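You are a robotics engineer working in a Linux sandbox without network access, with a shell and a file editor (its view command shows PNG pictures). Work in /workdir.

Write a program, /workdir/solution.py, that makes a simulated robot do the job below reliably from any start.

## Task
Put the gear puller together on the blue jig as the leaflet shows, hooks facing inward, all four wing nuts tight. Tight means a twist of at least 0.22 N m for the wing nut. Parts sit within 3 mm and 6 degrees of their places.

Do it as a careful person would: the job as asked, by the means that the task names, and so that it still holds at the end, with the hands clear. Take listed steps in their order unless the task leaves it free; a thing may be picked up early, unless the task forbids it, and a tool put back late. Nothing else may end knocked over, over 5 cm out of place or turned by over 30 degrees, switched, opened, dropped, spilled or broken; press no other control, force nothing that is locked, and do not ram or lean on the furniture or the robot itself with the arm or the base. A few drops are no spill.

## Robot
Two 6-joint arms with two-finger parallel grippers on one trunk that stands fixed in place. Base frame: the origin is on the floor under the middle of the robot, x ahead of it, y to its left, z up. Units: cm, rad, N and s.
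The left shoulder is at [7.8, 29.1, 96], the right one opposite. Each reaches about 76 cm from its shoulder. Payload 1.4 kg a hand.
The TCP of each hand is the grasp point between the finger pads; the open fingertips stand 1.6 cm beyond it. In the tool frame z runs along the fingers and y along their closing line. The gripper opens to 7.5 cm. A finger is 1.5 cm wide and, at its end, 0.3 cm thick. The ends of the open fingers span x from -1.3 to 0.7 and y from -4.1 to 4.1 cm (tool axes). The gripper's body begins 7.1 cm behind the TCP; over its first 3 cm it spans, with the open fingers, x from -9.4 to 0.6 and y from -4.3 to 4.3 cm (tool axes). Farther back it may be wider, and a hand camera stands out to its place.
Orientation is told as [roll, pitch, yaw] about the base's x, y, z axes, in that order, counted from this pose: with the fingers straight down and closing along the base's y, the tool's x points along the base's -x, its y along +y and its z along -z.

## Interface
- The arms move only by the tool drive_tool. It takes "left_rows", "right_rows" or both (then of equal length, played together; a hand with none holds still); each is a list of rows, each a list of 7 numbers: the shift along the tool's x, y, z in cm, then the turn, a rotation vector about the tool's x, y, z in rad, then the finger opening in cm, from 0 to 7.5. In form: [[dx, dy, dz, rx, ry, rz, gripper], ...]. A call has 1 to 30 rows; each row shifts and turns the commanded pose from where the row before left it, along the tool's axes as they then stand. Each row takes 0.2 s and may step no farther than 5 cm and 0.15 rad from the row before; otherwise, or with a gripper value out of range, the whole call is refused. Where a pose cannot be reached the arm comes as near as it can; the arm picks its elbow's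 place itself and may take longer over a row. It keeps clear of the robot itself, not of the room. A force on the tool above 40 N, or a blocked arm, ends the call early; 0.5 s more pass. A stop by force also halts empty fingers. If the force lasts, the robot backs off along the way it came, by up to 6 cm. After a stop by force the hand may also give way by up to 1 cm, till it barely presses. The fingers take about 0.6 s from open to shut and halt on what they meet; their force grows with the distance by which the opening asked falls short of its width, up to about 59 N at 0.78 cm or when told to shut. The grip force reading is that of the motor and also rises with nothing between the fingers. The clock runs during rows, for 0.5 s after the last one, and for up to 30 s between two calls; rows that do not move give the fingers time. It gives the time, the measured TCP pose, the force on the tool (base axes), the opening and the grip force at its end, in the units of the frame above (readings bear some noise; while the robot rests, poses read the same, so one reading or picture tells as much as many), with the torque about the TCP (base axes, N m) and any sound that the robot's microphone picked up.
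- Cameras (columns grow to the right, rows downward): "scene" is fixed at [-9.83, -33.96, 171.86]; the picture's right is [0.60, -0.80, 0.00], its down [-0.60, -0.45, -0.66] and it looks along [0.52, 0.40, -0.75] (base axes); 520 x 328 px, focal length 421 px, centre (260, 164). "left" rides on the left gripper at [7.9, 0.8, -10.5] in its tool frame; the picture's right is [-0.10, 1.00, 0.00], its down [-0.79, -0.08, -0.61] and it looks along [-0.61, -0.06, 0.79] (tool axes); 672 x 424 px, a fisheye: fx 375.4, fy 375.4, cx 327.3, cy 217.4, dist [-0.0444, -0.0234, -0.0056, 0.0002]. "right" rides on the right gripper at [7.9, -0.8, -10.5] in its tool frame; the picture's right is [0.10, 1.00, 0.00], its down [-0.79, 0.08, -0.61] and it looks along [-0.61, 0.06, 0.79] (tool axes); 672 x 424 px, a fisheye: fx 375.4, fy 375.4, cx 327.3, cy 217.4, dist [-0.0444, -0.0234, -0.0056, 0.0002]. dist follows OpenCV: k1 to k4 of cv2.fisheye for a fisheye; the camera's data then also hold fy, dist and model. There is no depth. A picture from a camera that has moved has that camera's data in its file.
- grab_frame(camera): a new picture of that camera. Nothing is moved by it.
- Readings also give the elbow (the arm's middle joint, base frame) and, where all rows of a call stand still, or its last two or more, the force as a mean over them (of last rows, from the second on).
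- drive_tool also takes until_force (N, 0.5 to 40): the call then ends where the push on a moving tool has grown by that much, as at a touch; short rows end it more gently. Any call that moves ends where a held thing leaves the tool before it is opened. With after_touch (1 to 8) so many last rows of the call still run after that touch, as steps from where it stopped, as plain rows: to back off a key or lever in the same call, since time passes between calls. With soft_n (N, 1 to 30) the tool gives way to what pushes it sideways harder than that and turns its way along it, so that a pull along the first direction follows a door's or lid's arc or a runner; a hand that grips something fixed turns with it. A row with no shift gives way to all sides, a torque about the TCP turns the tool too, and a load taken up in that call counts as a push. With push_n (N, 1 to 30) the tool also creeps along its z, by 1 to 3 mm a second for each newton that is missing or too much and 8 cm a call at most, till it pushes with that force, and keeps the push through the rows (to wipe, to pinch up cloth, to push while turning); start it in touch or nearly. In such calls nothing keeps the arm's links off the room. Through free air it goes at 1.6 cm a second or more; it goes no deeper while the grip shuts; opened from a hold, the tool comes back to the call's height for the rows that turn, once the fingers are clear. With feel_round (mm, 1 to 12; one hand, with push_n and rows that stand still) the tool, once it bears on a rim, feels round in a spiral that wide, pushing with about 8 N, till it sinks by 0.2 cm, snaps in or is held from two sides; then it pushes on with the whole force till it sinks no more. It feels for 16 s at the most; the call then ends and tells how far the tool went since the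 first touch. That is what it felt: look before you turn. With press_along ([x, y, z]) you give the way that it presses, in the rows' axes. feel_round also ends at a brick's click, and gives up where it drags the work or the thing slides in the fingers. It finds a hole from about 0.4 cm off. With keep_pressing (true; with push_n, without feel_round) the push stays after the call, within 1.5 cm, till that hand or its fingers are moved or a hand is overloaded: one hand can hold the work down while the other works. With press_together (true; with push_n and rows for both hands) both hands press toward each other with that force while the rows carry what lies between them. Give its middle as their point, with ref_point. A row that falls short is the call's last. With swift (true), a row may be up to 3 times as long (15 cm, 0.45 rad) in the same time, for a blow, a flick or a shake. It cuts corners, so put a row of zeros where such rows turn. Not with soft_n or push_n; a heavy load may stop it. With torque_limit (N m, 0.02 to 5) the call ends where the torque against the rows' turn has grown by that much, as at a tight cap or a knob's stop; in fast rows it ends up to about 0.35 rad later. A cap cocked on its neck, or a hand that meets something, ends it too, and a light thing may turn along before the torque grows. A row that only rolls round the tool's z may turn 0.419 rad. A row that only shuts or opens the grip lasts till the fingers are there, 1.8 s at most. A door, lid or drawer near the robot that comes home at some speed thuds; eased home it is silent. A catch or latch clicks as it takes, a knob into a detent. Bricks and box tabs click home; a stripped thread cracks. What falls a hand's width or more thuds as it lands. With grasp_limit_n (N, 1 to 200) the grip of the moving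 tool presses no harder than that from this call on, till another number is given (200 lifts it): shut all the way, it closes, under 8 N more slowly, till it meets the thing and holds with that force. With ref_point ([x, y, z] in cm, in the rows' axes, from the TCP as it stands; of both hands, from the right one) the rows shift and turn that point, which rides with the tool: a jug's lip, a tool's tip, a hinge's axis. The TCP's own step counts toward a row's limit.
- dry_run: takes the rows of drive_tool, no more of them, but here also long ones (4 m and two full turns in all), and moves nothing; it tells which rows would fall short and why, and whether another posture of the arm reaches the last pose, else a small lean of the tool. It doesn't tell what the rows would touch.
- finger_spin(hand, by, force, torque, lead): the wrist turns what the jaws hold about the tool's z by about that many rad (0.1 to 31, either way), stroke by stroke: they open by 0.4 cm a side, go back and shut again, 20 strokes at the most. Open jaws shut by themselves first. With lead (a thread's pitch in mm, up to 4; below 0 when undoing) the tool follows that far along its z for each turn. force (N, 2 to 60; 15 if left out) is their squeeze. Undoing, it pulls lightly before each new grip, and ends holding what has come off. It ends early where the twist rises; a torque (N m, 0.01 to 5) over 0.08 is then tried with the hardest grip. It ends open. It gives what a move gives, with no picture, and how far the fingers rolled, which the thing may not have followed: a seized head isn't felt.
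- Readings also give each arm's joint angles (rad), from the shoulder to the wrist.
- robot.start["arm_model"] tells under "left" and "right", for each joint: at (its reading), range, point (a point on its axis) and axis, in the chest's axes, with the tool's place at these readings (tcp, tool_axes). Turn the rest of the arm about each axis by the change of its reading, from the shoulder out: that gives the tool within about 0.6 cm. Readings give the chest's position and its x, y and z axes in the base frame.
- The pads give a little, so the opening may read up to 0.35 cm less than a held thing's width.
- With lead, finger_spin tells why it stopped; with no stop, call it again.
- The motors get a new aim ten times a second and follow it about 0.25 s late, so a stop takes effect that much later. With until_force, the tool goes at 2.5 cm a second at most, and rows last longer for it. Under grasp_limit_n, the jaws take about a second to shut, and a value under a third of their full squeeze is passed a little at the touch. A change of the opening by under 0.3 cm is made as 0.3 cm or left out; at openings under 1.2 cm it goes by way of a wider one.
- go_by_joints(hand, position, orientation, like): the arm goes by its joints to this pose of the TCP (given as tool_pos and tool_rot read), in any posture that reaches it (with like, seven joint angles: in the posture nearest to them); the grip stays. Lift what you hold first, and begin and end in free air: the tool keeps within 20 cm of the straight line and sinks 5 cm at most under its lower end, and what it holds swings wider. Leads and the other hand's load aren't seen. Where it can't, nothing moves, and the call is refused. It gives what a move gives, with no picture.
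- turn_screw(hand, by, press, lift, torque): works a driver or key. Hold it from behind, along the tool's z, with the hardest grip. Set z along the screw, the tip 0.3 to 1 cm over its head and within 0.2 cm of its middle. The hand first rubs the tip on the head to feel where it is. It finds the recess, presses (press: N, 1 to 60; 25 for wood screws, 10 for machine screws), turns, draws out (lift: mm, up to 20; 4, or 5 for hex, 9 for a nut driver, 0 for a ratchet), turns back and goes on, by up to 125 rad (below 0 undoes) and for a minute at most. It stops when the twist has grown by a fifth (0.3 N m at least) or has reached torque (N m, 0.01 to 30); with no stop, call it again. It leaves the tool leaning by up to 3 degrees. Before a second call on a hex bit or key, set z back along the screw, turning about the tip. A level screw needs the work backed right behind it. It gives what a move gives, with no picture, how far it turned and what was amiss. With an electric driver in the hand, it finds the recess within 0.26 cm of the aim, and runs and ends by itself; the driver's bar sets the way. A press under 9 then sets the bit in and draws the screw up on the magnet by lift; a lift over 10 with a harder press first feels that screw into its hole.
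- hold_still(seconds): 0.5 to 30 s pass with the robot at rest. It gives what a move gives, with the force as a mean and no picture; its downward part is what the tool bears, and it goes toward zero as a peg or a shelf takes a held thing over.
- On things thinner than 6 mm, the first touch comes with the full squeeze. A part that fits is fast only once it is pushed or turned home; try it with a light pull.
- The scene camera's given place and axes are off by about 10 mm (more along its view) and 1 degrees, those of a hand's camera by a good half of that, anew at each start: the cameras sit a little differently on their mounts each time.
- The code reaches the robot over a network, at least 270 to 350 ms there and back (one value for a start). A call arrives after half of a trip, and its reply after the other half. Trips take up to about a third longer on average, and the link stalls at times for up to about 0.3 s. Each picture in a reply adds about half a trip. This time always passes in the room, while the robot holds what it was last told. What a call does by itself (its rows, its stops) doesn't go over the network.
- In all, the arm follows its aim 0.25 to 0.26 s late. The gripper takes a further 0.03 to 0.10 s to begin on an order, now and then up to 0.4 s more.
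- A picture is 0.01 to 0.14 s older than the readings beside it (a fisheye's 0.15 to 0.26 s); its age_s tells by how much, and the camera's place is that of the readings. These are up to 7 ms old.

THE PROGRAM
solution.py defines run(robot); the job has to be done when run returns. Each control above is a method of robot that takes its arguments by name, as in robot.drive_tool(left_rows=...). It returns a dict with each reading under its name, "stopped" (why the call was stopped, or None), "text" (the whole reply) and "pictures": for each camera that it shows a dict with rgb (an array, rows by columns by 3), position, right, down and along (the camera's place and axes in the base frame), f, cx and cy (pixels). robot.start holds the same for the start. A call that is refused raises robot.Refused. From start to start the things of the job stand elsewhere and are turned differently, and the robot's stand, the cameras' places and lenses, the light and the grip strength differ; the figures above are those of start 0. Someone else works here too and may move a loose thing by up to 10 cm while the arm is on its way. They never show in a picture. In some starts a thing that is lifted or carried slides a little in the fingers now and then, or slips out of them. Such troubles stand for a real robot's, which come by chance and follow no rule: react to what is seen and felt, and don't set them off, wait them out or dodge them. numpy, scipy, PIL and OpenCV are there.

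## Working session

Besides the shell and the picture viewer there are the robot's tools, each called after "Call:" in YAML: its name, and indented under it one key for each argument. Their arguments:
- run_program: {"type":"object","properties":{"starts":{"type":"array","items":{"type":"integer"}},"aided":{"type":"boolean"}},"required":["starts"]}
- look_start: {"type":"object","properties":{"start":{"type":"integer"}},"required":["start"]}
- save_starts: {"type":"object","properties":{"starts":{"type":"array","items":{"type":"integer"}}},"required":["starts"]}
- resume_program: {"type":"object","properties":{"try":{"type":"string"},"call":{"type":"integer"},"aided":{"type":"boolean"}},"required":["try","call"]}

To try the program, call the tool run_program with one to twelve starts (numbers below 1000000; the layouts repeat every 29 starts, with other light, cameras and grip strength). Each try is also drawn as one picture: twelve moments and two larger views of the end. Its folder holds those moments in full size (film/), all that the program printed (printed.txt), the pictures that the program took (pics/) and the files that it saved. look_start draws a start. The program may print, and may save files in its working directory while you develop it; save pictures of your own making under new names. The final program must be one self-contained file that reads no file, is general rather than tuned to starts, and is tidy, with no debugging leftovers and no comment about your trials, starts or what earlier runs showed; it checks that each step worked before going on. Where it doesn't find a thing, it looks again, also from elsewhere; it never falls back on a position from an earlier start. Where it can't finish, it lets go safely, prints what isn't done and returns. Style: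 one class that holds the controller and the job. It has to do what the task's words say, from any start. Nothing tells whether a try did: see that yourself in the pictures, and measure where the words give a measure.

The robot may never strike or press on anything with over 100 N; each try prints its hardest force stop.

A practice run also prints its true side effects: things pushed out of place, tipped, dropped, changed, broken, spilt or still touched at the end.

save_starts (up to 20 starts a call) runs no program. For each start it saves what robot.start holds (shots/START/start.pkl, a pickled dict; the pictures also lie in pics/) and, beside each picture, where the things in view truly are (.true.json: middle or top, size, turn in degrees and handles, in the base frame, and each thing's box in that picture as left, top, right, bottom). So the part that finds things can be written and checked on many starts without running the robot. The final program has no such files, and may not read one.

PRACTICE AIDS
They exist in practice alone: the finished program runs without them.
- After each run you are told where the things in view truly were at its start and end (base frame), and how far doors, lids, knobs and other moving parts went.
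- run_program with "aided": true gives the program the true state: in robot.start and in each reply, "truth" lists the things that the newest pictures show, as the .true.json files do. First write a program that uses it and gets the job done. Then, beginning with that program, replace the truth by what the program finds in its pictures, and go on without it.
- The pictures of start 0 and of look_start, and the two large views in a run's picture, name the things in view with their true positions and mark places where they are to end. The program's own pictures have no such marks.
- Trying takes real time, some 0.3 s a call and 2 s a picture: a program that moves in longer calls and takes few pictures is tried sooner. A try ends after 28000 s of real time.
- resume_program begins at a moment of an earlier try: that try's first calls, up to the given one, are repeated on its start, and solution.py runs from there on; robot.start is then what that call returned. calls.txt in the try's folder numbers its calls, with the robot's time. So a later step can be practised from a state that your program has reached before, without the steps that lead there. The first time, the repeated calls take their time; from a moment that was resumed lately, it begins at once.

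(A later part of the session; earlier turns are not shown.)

```bash
cd /workdir; cat src/i_nut.py src/j_main.py src/z_run.py
```

```text
    # ------------------------------------------------------------ screwing

    def twist(self, arm, angle, push=2.0, step=0.14, **options):
        """Turns the held nut clockwise about the upright through its middle, bearing down on it."""
        tool, stance = self.tool(arm), self.stance(arm)
        middle, count = (tool @ arm.held.grip)[:3, 3], int(abs(angle) / step) + 1
        stops = [solve(arm, level(*middle - Z * PITCH * part / (2 * np.pi), -part) @ frame(-middle) @ tool, 0.01)
                 for part in angle * np.arange(1, count + 1) / count]
        stops = list(takewhile(lambda stop: stop is not None, stops))
        if not stops:
            return True
        ways = np.clip(np.diff(stops, axis=0, prepend=[stance]) / 0.003, -1, 1)
        ways[:, 1] = np.maximum(ways[:, 1], 0) + 0.3 * np.minimum(ways[:, 1], 0)
        aims = [self.bearing(arm, stop, middle, push) + self.friction(arm, stop) * way for stop, way in zip(stops, ways)]
        return self.drive(arm, aims + aims[-1:], **options)

    def wobble(self, arm):
        """How far the held nut follows a light push to either side."""
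        rest, places = self.slack(arm, self.stance(arm)), []
        for side in (1, -1):
            self.drive(arm, [rest + np.eye(6)[4] * side * (arm.friction + 0.03)] * 2)
            places.append((self.tool(arm) @ arm.held.grip)[:3, 3])
        return np.linalg.norm(places[1] - places[0])

    def start_nut(self, move):
        """Sets the held nut on its bolt and turns it till the thread has taken."""
        arm, nut, drop = move.arm, move.part, move.seat.drop
        for attempt in range(6):
            goal = self.line_up(move)
            for _ in range(4):
                self.tap(arm, frame(Z * drop) @ goal)
                self.note('tap', self.miss(arm, goal))
                if np.linalg.norm(self.miss(arm, goal)[:2]) < 0.1:
                    break
            self.book(nut, move.seat)
            self.twist(arm, np.pi, 4)
            self.note('twisted', self.miss(arm, goal))
            wobble = self.wobble(arm)
            self.note('wobble', wobble)
            if wobble < 0.5:
                return self.release(arm, move.width + 1.3, OVER_WINGS)
            nut.seat = move.seat.part = None
            self.lift(arm, 1)
            self.hover(arm, [frame(Z * (drop + rise)) @ move.pose @ inverse(nut.grip) for rise in (2, 1.2)])
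        raise Failed('a nut would not take to its thread')

    def nut_fit(self, views, nut, seat):
        """Fits a nut on its bolt to views: it can only be turned and stand higher or lower."""
        home, others, fits = self.jig.pose @ seat.pose, self.others(views[0], nut), []
        yaw, rise = heading(nut.pose) - heading(home), np.clip(nut.pose[2, 3] - home[2, 3], 0, seat.drop)
        for starts in ([(yaw, rise), (yaw + 0.2, rise), (yaw - 0.2, rise)], product(np.arange(12) * NOTCH, (0.1, 0.45, 0.8))):
            for start in (home @ level(0, 0, rise, yaw) for yaw, rise in starts):
                fits.append(settle(views, nut.shape, start, start, np.array([0.04, 0.04, 0.2, 0.01, 0.01, 0.15]), others))
            fit = max(fits, key=lambda fit: fit.match)
            if fit.match > 0.55:
                break
        self.note('nut', fit.match, gap(home, fit.pose), 'off', gap(nut.pose, fit.pose))
        nut.pose = fit.pose
        return fit

    def find_nut(self, nut):
        """Looks at the nut under the hand.  Gives how high it stands over its seat."""
        view = self.look(self.active)
        slip, fit = self.register(view), self.nut_fit([view], nut, nut.seat)
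        if fit.match < 0.35:
            raise Failed('a nut is not on its bolt')
        nut.pose = slip @ fit.pose
        return fit.pose[2, 3] - (self.jig.pose @ nut.seat.pose)[2, 3]

    def swing(self, arm, nut, goal, opening):
        """Takes the open fingers over a nut's wings and down to a grip on it."""
        middle, tool, above = nut.pose[:3, 3], self.tool(arm), frame(Z * OVER_WINGS) @ goal
        if self.active is not arm or np.linalg.norm(tool[:3, 3] - above[:3, 3]) > 3:
            self.hover(arm, [frame(Z) @ above, above], opening)
        else:
            rolled = (self.stance(arm)[5] - postures(arm, goal, -1)[5]) * -arm.signs[5]
            angle = rolled + wrap(np.arctan2(*goal[1::-1, 1]) - np.arctan2(*tool[1::-1, 1]) - rolled)
            count = int(abs(angle) / 0.27) + 1
            self.line(arm, *[level(*middle, -angle * k / count) @ frame(-middle) @ above for k in range(count)[::-1]], grips=opening)
        self.reach(arm, above, 0.3, 0.8, 0.07, 2)
        self.line(arm, goal)
        miss = self.reach(arm, goal, 0.2, 0.17, 0.04)
        self.note('swung', miss, gap(goal, self.tool(arm)))
        if miss > 3:
            raise Failed('the fingers did not get round a nut')

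    def torque(self, arm):
        """The reading of the clockwise twist, which holds some of the wrist's friction."""
        return self.now[arm.name + '_moment'][2]

    def pull_up(self, arm, idle):
        """Turns a nut that has begun to bind on in small steps.  Gives the greatest twist that it took, over that of running free."""
        twist = self.torque(arm) - idle
        with suppress(Failed):
            for _ in range(6):
                if twist < TIGHT + 0.08:
                    self.twist(arm, 0.09, step=0.03)
                    self.note('proof', self.now[arm.name + '_moment'], idle)
                    twist = max(twist, self.torque(arm) - idle)
        return twist

    def tighten(self, nut):
        """Runs a nut down its bolt, stroke by stroke, and pulls it tight."""
        grips, idle = grips_of('nut'), 0.1
        poses, costs, free = self.turning(nut, nut.seat, 0.05)
        worth = free - 0.8 * (costs + grips.costs)
        side = np.argmax(np.maximum(worth.max(2), -20).mean(0) + [arm is self.active for arm in self.arms])
        arm, free, worth, onward = self.arms[side], free[:, side], worth[:, side], worth[:, side].max(1)
        for stroke in range(60):
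            if stroke % 3 == 0:
                self.anchor(self.active, self.active.aim)
            rise = self.find_nut(nut)
            notch = np.argmin([abs(wrap(heading(pose) - heading(nut.pose))) for pose in poses])
            goals = level(*nut.pose[:3, 3], heading(nut.pose)) @ grips.tools
            options = [(worth[notch, k] - free[notch, k] + steps + max(onward[(notch + steps) % len(poses)], -20), k, steps)
                       for k in np.flatnonzero(np.isfinite(worth[notch])) for steps in range(1, free[notch, k] + 1)
                       if all(solve(arm, frame(Z * lift) @ goals[k], 0.04) is not None for lift in (0, OVER_WINGS))]
            if not options:
                raise Failed('no grip on a nut was found')
            _, k, steps = max(options)
            self.note('stroke', stroke, arm.name, steps, grips.widths[k], grips.costs[k], np.degrees(np.arcsin(-goals[k][2, 0])))
            self.swing(arm, nut, goals[k], grips.widths[k] + 1.3)
            self.shut(arm, nut, grips.widths[k], 35 if grips.widths[k] < 3 else 200)
            freely = self.twist(arm, steps * NOTCH, step=0.14 if rise > 0.2 else 0.09, torque_limit=0.3)
            self.note('twisted', freely, self.now[arm.name + '_moment'], self.miss(arm, nut.pose))
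            if rise > 0.2:
                idle = np.clip((idle + self.torque(arm)) / 2, 0.1, 0.25)
            tight = not (freely and self.torque(arm) < idle + 0.12) and self.pull_up(arm, idle) > TIGHT
            self.release(arm, grips.widths[k] + 1.3, OVER_WINGS)
            if tight and self.find_nut(nut) < 0.2:
                nut.seat.tight = True
                return self.lift(arm, 2)
        raise Failed('a nut did not get tight')

    # ------------------------------------------------------------ the job

    def free_hand(self):
        """Empties the working hand safely and lifts it clear.  Gives the place over which it let go."""
        arm = self.active
        for _ in range(3):
            if arm.held is not None and arm.held.seat is None and self.opening(arm) > 0.1:
                arm.held.width = self.opening(arm)
                with suppress(Failed):
                    self.lift(arm, max(PLATE + 8 - self.tool(arm)[2, 3], 1), pace=0.8)
                    self.put_aside(arm)
        tool, arm.held = self.tool(arm), None
        with suppress(Failed):
            self.set_grip(arm, np.clip(self.opening(arm) + 0.8, 1.5, 7.5))
            self.lift(arm, max(PLATE + 9 - tool[2, 3], 0.5))
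        return np.r_[carry(tool, Z)[:2], PLATE]

    def recover(self, part, seat=None):
        """After a mishap, frees the hand and finds the part again; first of all on its seat, if it may be there."""
        holds = self.active.held is part and part.seat is None and self.opening(self.active) > 0.1
        places = [self.free_hand(), middle_of(part)]
        if holds:
            return self.confirm(part)
        if seat is not None:
            part.seat = seat.part = None
            views = self.inspect((self.jig.pose @ seat.pose)[:3, 3])
            if views and self.seated(views, part, seat):
                return self.book(part, seat)
            if views and part.kind != 'nut' and (fit := self.seat_fit(views, part, seat)).match > 0.55:
                part.pose, part.sway = fit.pose, KINDS[part.kind].sway
                return
        self.seek(part, places[:1 + (np.linalg.norm(places[0] - places[1]) > 10)])

    def advance(self, seat):
        """Makes the next move toward filling a seat."""
        move = self.next_move(seat)
        arm, part, start = move.arm, move.part, move.part.pose
        self.note('=== move', seat.kind, part.kind, move.arm.name, bool(move.seat), move.cost, part.pose[:3, 3].round(1).tolist(),
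                  np.degrees(np.arcsin(-(part.pose @ move.tool)[2, 0])), move.width, self.now['time_s'])
        try:
            if not self.take(move):
                return
            if move.seat:
                return self.mount(move)
            self.set_down(arm, move.pose)
            self.confirm(part)
        except Failed as trouble:
            self.note('!! trouble', trouble)
            self.setbacks += [(arm, start @ move.tool), (arm, move.pose @ move.tool)]
            self.recover(part, move.seat if move.arrived else None)

    def fill(self, seat):
        """Works till a seat has its part, and a nut is tight."""
        self.setbacks, surveys, begun = [], 0, self.now['time_s']
        while self.now['time_s'] < begun + 1500:
            try:
                if seat.part is None:
                    self.advance(seat)
                elif seat.kind == 'nut' and not seat.tight:
                    self.tighten(seat.part)
                else:
                    return
            except Failed as trouble:
                self.note('!! trouble', trouble)
                if seat.part is not None:
                    self.setbacks.append((self.active, self.tool(self.active)))
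                    self.recover(seat.part, seat)
                elif (surveys := surveys + 1) < 3:
                    self.parts = [part for part in self.parts if part.seat is not None]
                    self.search()
                else:
                    raise
        raise Failed(f'a {seat.kind} could not be put in its place')

    def work(self):
        try:
            self.get_ready()
            for seat in self.seats:
                self.fill(seat)
        except Failed as trouble:
            undone = [seat.kind for seat in self.seats if seat.part is None or seat.kind == 'nut' and not seat.tight]
            print(f'Not finished, because {trouble}. Still to be fitted: {", ".join(undone)}.')
            if self.active:
                self.free_hand()
        with suppress(Failed):
            self.park(self.active)


def run(robot):
    Assembler(robot).work()
```

```bash
cd /workdir; cat src/b_shapes.py
```

```text
# ---------------------------------------------------------------- the things of the job

TABLE, BOARD, PLATE = 74.0, 74.9, 75.0
PITCH = 0.15
OVER_WINGS = 2.4        # by how much the fingers rise to pass over a nut's wings
TIGHT = 0.3             # the twist, in N m, from which a nut counts as tight with a margin
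NOTCH = np.pi / 12      # the step in which a nut's turns are planned
DETOUR = 3.0            # what it costs to put a part down on the way, in the units that plans are weighed in
JIG_SIZE, BOARD_SIZE = (21.17, 28.95), (31, 24)
POCKETS = [(7.8, 0.12), (4.0, 6.0), (-4.0, 6.0), (-7.8, 0.12)]
ALONG_Y = frame(axes=turn(-X * np.pi / 2))
UPRIGHT = frame(axes=turn(X * np.pi / 2))
STANDING = np.eye(3)
FLIP = frame(axes=turn(Y * np.pi))


def bulk(part):
    """A prism that only hides things."""
    part.edges = part.edges[:0]
    return part


def jig_shape():
    """The jig, from the middle of its plate's top: y runs from the hooks' end to the yoke's."""
    parts = [prism(rounded(*JIG_SIZE, 0.8), -0.9, 0, step=0.6)]
    for x, y in POCKETS:
        parts += [prism(ring(1.405, x, y), 0, 1.17, [hexagon(1.74, x, y)], step=0.25), bulk(prism(ring(1.2, x, y), 0, 0.55))]
    for side in (1, -1):
        parts.append(prism(rounded(3.98, 1.6, 0, 8 * side, -10), 0, 1.76, step=0.3))
        for k in (1, -1):
            parts.append(prism(ring(0.29, 8 * side + 1.4 * k, -10, 10), 1.76, 2.53))
            parts.append(prism(ring(0.41, 9.39 * side, 13.3 * k, 12), 0, 0.1, foot=False))
    parts.append(bulk(prism(rounded(8.6, 1.6, 0, 0, -12.6), -0.1, 0)))
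    return solid(*parts, *[prism(rounded(1.99, 1.19, 0, 0, y), 0, 1.65, step=0.3) for y in (10, -4)])


def board_shape(strips, height):
    return solid(prism(rounded(*BOARD_SIZE), -0.9, 0, step=0.6),
                 *[prism(rounded(length, width, 0, x, y), 0, height, step=0.3) for length, width, x, y in strips])


BOARDS = {'rack': board_shape([(0.88, 22, x, 0) for x in (7.2, 11.6, -6.2)], 0.78),
          'board': board_shape([(1.7, 1.7, 4, 4.5), (1.7, 1.7, 12.8, 4.4), (1.7, 1.7, 8.4, -5.5)], 1.3)}
SLOTS = [(kind, level(x, y, 0.78)) for kind, x in (('link', 9.4), ('washer', -6.2)) for y in (8.7, 2.9, -2.9, -8.7)]


def bolt_shape():
    return solid(prism(hexagon(1.69), 0, 0.6, step=0.15), prism(ring(0.5, corners=20), 0.6, 2.62, step=0.15),
                 prism(ring(0.5, corners=20), 2.62, 3.97, foot=False, step=0.15))


def nut_shape():
    wing = np.array([(0.95, 0.05), (2.12, 1.3), (2.15, 1.88), (1.9, 2.16), (1.52, 2.09), (0.77, 1.04)])
    return solid(prism(ring(0.94), 0, 1.0, [ring(0.53, corners=20)], step=0.15),
                 *[prism(wing * (side, 1), -0.175, 0.175, pose=UPRIGHT, step=0.15) for side in (1, -1)])


def jaw_shape():
    """A jaw from the middle of its hole: the shank runs along -y and the hook points along -x."""
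    edge = [(-2.5, -12.9), (-2.56, -12.55), (-1.05, -12.45), (-0.71, -11.9), (-0.7, -3.15), (-1.3, 0.05), (-0.32, 3.47),
            (-0.08, 3.8), (0.22, 3.9), (0.63, 3.83), (0.97, 3.48), (1.29, 0.05), (1.06, -3.1), (1.05, -12.4), (0.63, -13.29),
            (-0.25, -13.59)]
    return solid(prism(np.array(edge), -0.58, 0.58, [ring(0.545)], step=0.25))


def yoke_shape():
    """The yoke from between its holes: the spindle's tip points along -y."""
    angles = np.linspace(-1.42, 1.42, 12)
    ear = np.vstack([(1.5, -1.58), np.c_[4 + 1.195 * np.cos(angles), 1.195 * np.sin(angles)], (1.5, 1.58)])
    return solid(*[prism(ear * (side, 1), -0.55, 0.55, [ring(0.535, 4 * side)]) for side in (1, -1)],
                 prism(ring(1.695), -1.82, 1.82, pose=ALONG_Y, taper=0.875),
                 prism(ring(0.655, corners=16), -11.95, 5.25, pose=ALONG_Y, step=0.3),
                 prism(ring(0.0655, corners=16), -12.85, -11.95, pose=ALONG_Y, taper=10),
                 prism(hexagon(1.61), 5.25, 6.95, pose=ALONG_Y))


def spins(count):
    return [level(0, 0, 0, 2 * np.pi * k / count) for k in range(count)]


def pinches(centres, yaws, width, leans=(0,)):
    """Places to grip: a frame whose y is the closing line, the width there and how ill it suits."""
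    return [Item(pose=level(*centre, np.radians(yaw)) @ frame(axes=turn(X * np.radians(lean))), width=width, cost=cost + abs(lean) / 8)
            for *centre, cost in centres for yaw in yaws for lean in leans]


# Of each kind of part: its shape, the ways that it rests, how far it may lean at rest, from what lean it falls upright,
# the turns that leave it alike, its mass in kg, its centre of mass, and where it is gripped and how far the fingers reach below that.
KINDS = {
    'bolt': Item(shape=bolt_shape(), count=4, rests=[STANDING, turn(Y * 1.69)], sway=0.1, topple=0.37, alike=spins(6),
                 mass=0.033, middle=(0, 0, 1.6), depths=(0.95, 0.48),
                 pinches=pinches([(0, 0, 2.5, 0), (0, 0, 3.2, 0.5)], range(0, 360, 15), 1.0) + pinches([(0, 0, 2, -8)], (90, 270), 4.1, (83, -83))),
    'link': Item(shape=solid(prism(rounded(9.4, 2.4, 1.2), 0, 0.5, [ring(0.53, 3.5), ring(0.53, -3.5)])),
                 count=4, rests=[STANDING], sway=0.08, topple=0, alike=spins(2), mass=0.08, middle=(0, 0, 0.25), depths=(0.45, 0.21),
                 pinches=pinches([(0, 0, 0.25, 0), (0.7, 0, 0.25, 0.6), (-0.7, 0, 0.25, 0.6)], (0, 180), 2.4)),
    'washer': Item(shape=solid(prism(ring(1.1), 0, 0.22, [ring(0.56)], step=0.15)),
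                   count=4, rests=[STANDING], sway=0.1, topple=0, alike=spins(24), mass=0.005, middle=(0, 0, 0.1), depths=(0.5, 0.28, 0.08),
                   pinches=pinches([(0, 0, 0.11, 0)], range(0, 360, 15), 2.2)),
    'nut': Item(shape=nut_shape(), count=4, rests=[STANDING, turn(X * 2.13)], sway=0.2, topple=0.77, alike=spins(2),
                mass=0.03, middle=(0, 0, 0.75), depths=(0.5, 0.3),
                pinches=pinches([(0, 0, 0.65, 0)], (0, 180), 1.88) + pinches([(0, 0, 0.65, 0.5)], (20, 160, 200, 340), 1.88)
                + pinches([(0, 0, 0.65, 1.5)], (40, 140, 220, 320), 1.88) + pinches([(0, 0, 1.6, 2.5)], (90, 270), 4.28)
                + pinches([(1.7, 0, 1.7, 8), (-1.7, 0, 1.7, 8)], (0, 180), 0.35)),
    'jaw': Item(shape=jaw_shape(), count=2, rests=[STANDING, FLIP[:3, :3]], sway=0.1, topple=0, alike=spins(1),
                mass=0.28, middle=(0, -4.8, 0), depths=(0.46, 0.28),
                pinches=pinches([(0.17, y, 0, 0.4 * abs(y + 4.6)) for y in (-4.6, -3.7, -5.6, -6.6, -7.6)], (90, 270), 1.75)
                + pinches([(0, 0.05, 0, 9)], (90, 270), 2.59) + pinches([(0.16, 2, 0, 12)], (84, 264), 1.95)
                + pinches([(-1.85, -12.85, 0, 15)], (-6.6, 173.4), 0.85)),
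    'yoke': Item(shape=yoke_shape(), count=1, rests=[STANDING], sway=0.3, topple=0, alike=[np.eye(4), FLIP],
                 mass=0.5, middle=(0, -1.2, 0), depths=(0.95, 0.55, 0.3),
                 pinches=pinches([(0, -3.5, 0, 0), (0, -4.5, 0, 1.5), (0, 3.3, 0, 3)], (90, 270), 1.31, range(-40, 41, 8))),
}


def seats():
    """The leaflet's steps in order, far side first: what goes where on the jig, and how far above that it first touches."""
    bars = [(np.add(one, other) / 2, np.arctan2(*np.subtract(one, other)[::-1])) for one, other in (POCKETS[:2], POCKETS[2:])]
    steps = [('bolt', level(x, y, 0.56), 0.61) for x, y in POCKETS]
    steps += [('link', level(*middle, 1.19, yaw), 3.35) for middle, yaw in bars]
    steps += [('yoke', level(0, POCKETS[1][1], 2.3), 2.8)]
    steps += [('jaw', level(*POCKETS[0], 2.31), 2.8), ('jaw', level(*POCKETS[3], 2.31) @ FLIP, 2.8)]
    steps += [('link', level(*middle, 2.9, yaw), 1.65) for middle, yaw in bars]
    steps += [('washer', level(x, y, 3.4), 1.15) for x, y in POCKETS]
    steps += [('nut', level(x, y, 3.62), 0.92) for x, y in POCKETS]
    return [Item(kind=kind, pose=pose, drop=drop, part=None, tight=False) for kind, pose, drop in steps]


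# ---------------------------------------------------------------- the hand

TIP, FRONT = 1.55, 0.58
FINGER = np.array([(-6.4, -10.5, 2.55), (-4.5, -9.7, 2.15), (-3.0, -5.0, 1.65), (-1.0, -2.45, 0.98), (TIP, -0.48, 0.33)])  # z, back, thickness
LENS = np.array([7.9, 0, -10.5])
DOWN = np.diag([-1.0, 1.0, -1.0])


def hand_gap(points, width, opening):
    """How far points, in the tool's axes, lie from the hand while its fingers move between two openings."""
    x, y, z = points[..., 0], np.abs(points[..., 1]), points[..., 2]
    back, thick = np.interp(z, FINGER[:, 0], FINGER[:, 1]), np.interp(z, FINGER[:, 0], FINGER[:, 2])
    slant = np.where((z < -3) & (z > -4.5), 0.3, 0.7)
    fingers = reduce(np.maximum, [x - FRONT, (back - x) * slant, width / 2 - y, (y - opening / 2 - thick) * 0.95, z - TIP, -7 - z])
    body = reduce(np.maximum, [x - 1.0, -10.6 - x, y - np.maximum(5.2, opening / 2 + 2.6), z + 6.3, -11 - z])
    return np.minimum(np.minimum(fingers, body), np.linalg.norm(points - LENS, axis=-1) - 2.3)


def finger_corners(opening, side):
    """The four corners of each cross-section of a finger."""
    return np.array([[(x, side * (opening / 2 + y), z) for x in (FRONT, back) for y in (0, thick)] for z, back, thick in FINGER])


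# Points on the hand and wrist: place, the radius to keep clear round it, and how it moves with the opening.
HAND = np.array([(*corner, 0.3 * (corner[2] < 0), side / 2) for side in (1, -1) for corner in finger_corners(0, side).reshape(-1, 3)]
                + [(*corner, 0.3, 0) for corner in product((1.0, -4.8, -10.6), (-5.2, 0, 5.2), (-6.3, -10.5))]
                + [(*LENS, 2.6, 0), (4, 0, -12, 1.8, 0)] + [(-4.4, 0, z, 4.8, 0) for z in (-13, -17, -21)])


def hand_points(tools, opening):
    return carry(tools, HAND[:, :3] + np.multiply.outer(opening, HAND[:, 4])[..., None] * Y)


@cache
def grips_of(kind):
    """All ways to hold a kind of part: the tool's poses in the part's axes, the widths and the costs."""
    kind, found = KINDS[kind], []
    cloud, zs = thin(kind.shape.cloud, 0.25), np.linspace(-2, TIP, 143)
    pad = np.vstack([np.c_[np.interp(zs, FINGER[:, 0], FINGER[:, 1]), 0 * zs, zs], np.c_[0 * zs + FRONT, 0 * zs, zs],
                     np.linspace((FINGER[-1, 1], 0, TIP), (FRONT, 0, TIP), 40)])
    for rest, pinch, tilt, (rank, depth) in product(kind.rests, kind.pinches, np.radians(range(-45, 56, 5)), enumerate(kind.depths)):
        line, axes = pinch.pose[:3, 1], turn(-Y * tilt) @ DOWN
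        if abs(rest[2] @ line) > (0.15 if kind.topple else 0.7):
            continue
        along = unit(np.cross(line, rest[2]))
        points = pad @ axes.T
        level_there = points[:, 2].min() + depth
        chord = points[points[:, 2] < level_there, 0]
        tool = frame(pinch.pose[:3, 3], np.c_[along, line, np.cross(along, line)]) @ frame((-(chord.min() + chord.max()) / 2, 0, -level_there), axes)
        if hand_gap(carry(inverse(tool), cloud), pinch.width + 0.35, pinch.width + 0.35).min() > -0.02:
            found.append((tool, pinch.width, pinch.cost + 0.8 * rank))
    tools, widths, costs = map(np.array, zip(*found))
    return Item(tools=tools, widths=widths, costs=costs)


def over_ground(kind, axes):
    """Which grips keep the hand above the level ground that a part, turned so, rests on."""
    grips = grips_of(kind)
    tools = frame(-Z * (KINDS[kind].shape.cloud @ axes[2]).min(), axes) @ grips.tools
    return ((hand_points(tools, grips.widths + 1)[..., 2] - HAND[:, 3]).min(1) > 0) & (tools[:, 2, 2] < -0.55)


FINGER_SHAPE = solid(
    prism(np.vstack([FINGER[:, [2, 0]] + (0.04, 0.03), (-0.04, TIP + 0.03), (-0.04, -6.4)]), -0.5, FRONT + 0.04,
          pose=frame(axes=np.array([Y, Z, X]).T)),
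    prism(np.vstack([FINGER[:, [1, 0]], (FRONT, TIP), (FRONT, -6.4)]), -0.35, 0.06, pose=UPRIGHT))


def middle_of(part):
    return carry(part.pose, KINDS[part.kind].middle)


def fingers_in(view):
    return [(FINGER_SHAPE, view.tool @ frame(Y * side * view.opening / 2, np.diag([1, side, 1]))) for side in (1, -1)]


def likeness(kind, pose, other):
    """By how far two poses of a part differ, but for turns that leave it alike."""
    points = KINDS[kind].shape.cloud[::25]
    return min(np.linalg.norm(carry(pose @ alike, points) - carry(other, points), axis=1).max() for alike in KINDS[kind].alike)
```

```bash
cd /workdir; cat src/e_cal.py src/e_sur.py
```

```text
    # ------------------------------------------------------------ calibrating

    def calibrate(self, move_jig):
        """Fits the joints' zeros, the cameras' mounts and the arms' feet to all sightings of the jig."""
        scale = np.r_[DOUBT, DOUBT, np.array([5, 5, 0.5]) * (1 if move_jig else 1e-6)]
        for _ in range(3):
            normal, pull = np.eye(39), -np.r_[self.arms[0].error, self.arms[1].error, 0, 0, 0] / scale
            for sighting in self.sightings:
                arm = sighting.arm
                first = 18 * (arm is self.arms[1])
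                mount = arm.mount @ nudge(arm.error[6:12])
                slope = np.zeros((6, 39))
                if sighting.joints is None:
                    miss = gap(np.eye(4), sighting.camera @ inverse(mount))
                else:
                    tool = tool_at(arm, sighting.joints)
                    miss = gap(tool, self.jig.pose @ sighting.camera @ inverse(mount))
                    slope[:, first:first + 6] = np.kron(np.eye(2), tool[:3, :3].T) @ jacobian(arm, sighting.joints)
                    slope[:, first + 12:first + 18] = adjoint(inverse(tool) @ frame(arm.foot))
                    slope[:, 36:] = -adjoint(inverse(tool) @ self.jig.pose)[:, [0, 1, 5]]
                slope[:, first + 6:first + 12] = adjoint(mount)
                slope *= scale
                weight = np.linalg.inv(sighting.doubt)
                weight /= 1 + miss @ weight @ miss / 40
                normal += slope.T @ weight @ slope
                pull += slope.T @ weight @ miss
            step = np.linalg.solve(normal, pull) * scale
            self.arms[0].error += step[:18]
            self.arms[1].error += step[18:36]
            self.jig.pose = self.jig.pose @ level(step[36], step[37], 0, step[38])

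    def jig_fit(self, view, doubt):
        """Where the jig appears in a view, when its pose is uncertain by about doubt cm; None if it isn't seen."""
        shape, others = self.landmark, self.others(view, self.jig)
        starts = [self.jig.pose] if len(outline(view, shape, self.jig.pose, others)) >= 150 else []
        if doubt > 1:
            starts.append(best_patch(floor_plan([view], PLATE, jig_colour), JIG_SIZE, PLATE)[0])
        rough, fits = doubt > 0.35, []
        for start in starts:
            for shift in slide(view, shape, start, min(24 * doubt, 40), others, 3) if rough else [np.eye(4)]:
                fits.append(settle([view], shape, shift @ start, shift @ view.tool, np.repeat([1, 0.05], 3) * min(doubt, 1),
                                   others, (10, 8, 6, 4, 3, 2.5, 2.5) if rough else (6, 4, 3, 2.5, 2.5)))
        best = max(fits, key=lambda fit: fit.match, default=None)
        return best if best and best.match > 0.5 else None

    def register(self, view):
        """Moves a view till it agrees with the jig.  Gives what leads from true poses to those that the arm takes them for."""
        fit = self.jig_fit(view, 0.2) or self.jig_fit(view, 0.5)
        slip = fit.pose @ inverse(self.jig.pose) if fit else np.eye(4)
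        self.note('jig', fit and fit.match, carry(slip, carry(view.tool, Z)) - carry(view.tool, Z))
        view.pose, view.tool = inverse(slip) @ view.pose, inverse(slip) @ view.tool
        return slip

    def sight_jig(self, view, doubt, move_jig=False):
        """Uses a view of the jig to calibrate."""
        fit = self.jig_fit(view, doubt)
        if fit:
            self.sightings.append(Item(arm=view.arm, joints=view.joints, camera=inverse(fit.pose) @ view.pose,
                                       doubt=fit.doubt + np.diag(np.repeat([0.06, 0.002], 3) ** 2)))
            self.calibrate(move_jig)
        return fit

    def sharpen(self, views):
        """Calibrates with whatever these views show of the jig, and brings their poses up to date."""
        for view in views:
            view.pose, view.tool = self.camera(view.arm, view.joints), tool_at(view.arm, view.joints)
            if not any(sighting.joints is view.joints for sighting in self.sightings):
                self.sight_jig(view, 0.3, True)
        for view in views:
            view.pose, view.tool = self.camera(view.arm, view.joints), tool_at(view.arm, view.joints)

    def others(self, view, thing):
        """The shapes and poses of what may hide a thing in a view."""
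        return [(other.shape, view.tool @ other.grip if other is view.arm.held else other.pose)
                for other in self.fixtures + self.parts if other is not thing and other.pose is not None]

    def viewpoints(self, arm, target, distances, yaws, tilts):
        """Joints from which the camera looks at a point, in clear air."""
        cloud, radial = self.surroundings(), np.arctan2(*(target - arm.foot)[1::-1])
        for distance, yaw, tilt in product(distances, yaws, tilts):
            pose = hand_pose((0, 0, 0), radial + yaw, tilt)
            pose[:3, 3] = target - pose[:3, :3] @ (LENS + distance * np.array([-0.33, 0, 0.944]))
            joints = solve(arm, pose, 0.12)
            if joints is not None and joints[2] > STRAIGHT + 0.4 and pose[2, 3] > 84 and self.clearance(pose, cloud, 0, 7.5) > 2.2:
                yield joints

    def find_jig(self):
        """Looks over the table from above with every camera till the blue plate shows."""
        self.park(self.arms[1])
        views = []
        for yaws in ((0.75, 0.25), (1.0, 0.5, 0, -0.4)):
            for arm, yaw in product(self.arms, yaws):
                self.travel(arm, np.array([yaw, -0.13, 1.7, 1.27, 1.57, 0]), 7.5)
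                views.append(self.look(arm))
            self.jig.pose, share = best_patch(floor_plan(views, PLATE, jig_colour), JIG_SIZE, PLATE)
            if share > 0.5:
                return views
        raise Failed('the jig was not found')

    def learn_arm(self, arm, count=8):
        """Looks at the jig from stances as unlike each other as can be."""
        options = [joints for spot in ((0, 0, 0), (-6, 5, 0), (5, 3, 0), (-5, -6, 0), (4, -6, 0))
                   for joints in self.viewpoints(arm, carry(self.jig.pose, spot), (22, 30), np.linspace(-1.5, 1.5, 7), (-0.3, 0, 0.3, 0.6))]
        for joints in list(options[::3]):
            options += [joints + (0, 0, 0, 0, lean, 0) - (lean * 0.45 * arm.signs[0] * arm.signs[4], 0.04, 0, 0, 0, 0) for lean in (-0.3, 0.3)]
        cloud = self.surroundings()
        options = np.array([joints for joints in options if self.clearance(tool_at(arm, joints), cloud, 0, 7.5) > 2.2])
        chosen = [options[np.abs(options - options.mean(0)).sum(1).argmin()]]
        while len(chosen) < count:
            apart = np.linalg.norm((options[:, None] - chosen) * (1.5, 1, 1, 1, 2, 0.7), axis=2).min(1)
            chosen.append(options[apart.argmax()])
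        seen = 0
        while chosen:
            here = self.joints(arm) if seen else chosen[0]
            self.travel(arm, chosen.pop(np.abs(np.array(chosen) - here).max(1).argmin()), 7.5)
            seen += bool(self.sight_jig(self.look(arm), (3, 2, 1.5, 1)[min(seen, 3)], True))
        if seen < count / 2:
            raise Failed('the jig is not where it seemed to be')

    def picture_from(self, arm, joints):
        """Takes a picture from a stance; gives none if the arm can't get there."""
        with suppress(Failed):
            self.travel(arm, joints, 7.5)
            return [self.look(arm)]
        return []

    def sweep(self, shift):
        """Takes pictures of the whole table top, each arm on its side."""
        views = []
        for arm, rows in zip(self.arms[::-1], ((-50, -35, -20, -5), (0, 15, 30, 45))):
            spots = []
            for number, y in enumerate(rows):
                for x in (-17, 0, 16)[::1 if number % 2 else -1]:
                    way = (carry(self.jig.pose, (x + shift[0], y + shift[1], 0)) - arm.foot) * (1, 1, 0)
                    spot = arm.foot * (1, 1, 0) + unit(way) * np.clip(np.linalg.norm(way), 20, 56) + Z * PLATE
                    if all(np.linalg.norm(spot - other) > 8 for other in spots):
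                        views += self.picture_from(arm, next(self.viewpoints(arm, spot, (30, 35, 26), (shift[2],), (0.1, -0.1, 0.3, -0.3, 0.5)), None))
                        spots.append(spot)
        return views

    def inspect(self, point, distances=(22, 26, 30, 35)):
        """Takes pictures of a place from up to three sides."""
        arm = min(self.arms, key=lambda arm: np.linalg.norm(point - arm.foot) - 8 * (arm is self.active))
        views = []
        for yaws, tilts in (((0.8, 0.5), (0.3, 0.1, 0.5, -0.2)), ((0,), (-0.3, -0.1, 0.1, 0.3, 0.5)), ((-0.8, -0.5), (0.3, 0.1, 0.5, -0.2))):
            views += self.picture_from(arm, next(self.viewpoints(arm, point, distances, yaws, tilts), None))
        return views

    def review(self, views, least=0.45):
        """Forgets the loose parts that these views don't confirm, and finds all that are missing, with a closer look at unclear ones."""
        for part in list(self.parts):
            near = self.best_views(views, middle_of(part), 3)
            if part.seat is None and len(near) > 1 and np.linalg.norm(near[0].pose[:3, 3] - middle_of(part)) < 40:
                fit = settle(near, part.shape, part.pose, frame(middle_of(part)), np.array([0.15, 0.15, 0.05, 0.01, 0.01, 0.05]), self.others(near[0], part))
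                self.note('review', part.kind, fit.match)
                if fit.match < min(0.42, 0.75 * part.merit):
                    self.parts.remove(part)
        known = list(self.parts)
        self.find_parts(views)
        if unclear := [part for part in self.parts if part not in known and part.merit < 0.5]:
            for part in unclear:
                views += self.inspect(middle_of(part), (19, 22, 26, 30, 35))
            self.parts = [part for part in self.parts if part not in unclear]
            self.find_parts(views, least)

    def search(self, views=()):
        """Sweeps the table, each time from other places, till all parts are known."""
        views = list(views)
        for shift, least in (((0, 0, 0), 0.42), ((7, -7, 0.4), 0.37), ((-5, 7, -0.4), 0.3))[bool(views):]:
            if any(map(self.missing, KINDS)):
                views += self.sweep(shift)
                self.review(views, least)

    def get_ready(self):
        """Finds the jig, calibrates both arms on it, and finds everything else."""
        views = self.find_jig()
        self.boxes = self.stand + [(self.jig.pose @ frame((17, 0, -1), turn(Y * 0.25)) @ frame((2, 0, 14)), np.array([2, 29, 14]))]
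        for arm in self.arms:
            self.learn_arm(arm)
        views += self.sweep((0, 0, 0))
        self.sharpen(views)
        self.chart(views)
        self.review(views, 0.37)
        self.search(views)

    def seek(self, part, places):
        """Looks for a part that isn't where it was thought to be: round the likely places first, then everywhere."""
        self.parts.remove(part)
        views = []
        for distances, place in product(((22, 26, 30, 35), (36, 32, 28)), places):
            if self.missing(part.kind):
                views += self.inspect(place, distances)
                self.review(views)
        self.search()
```

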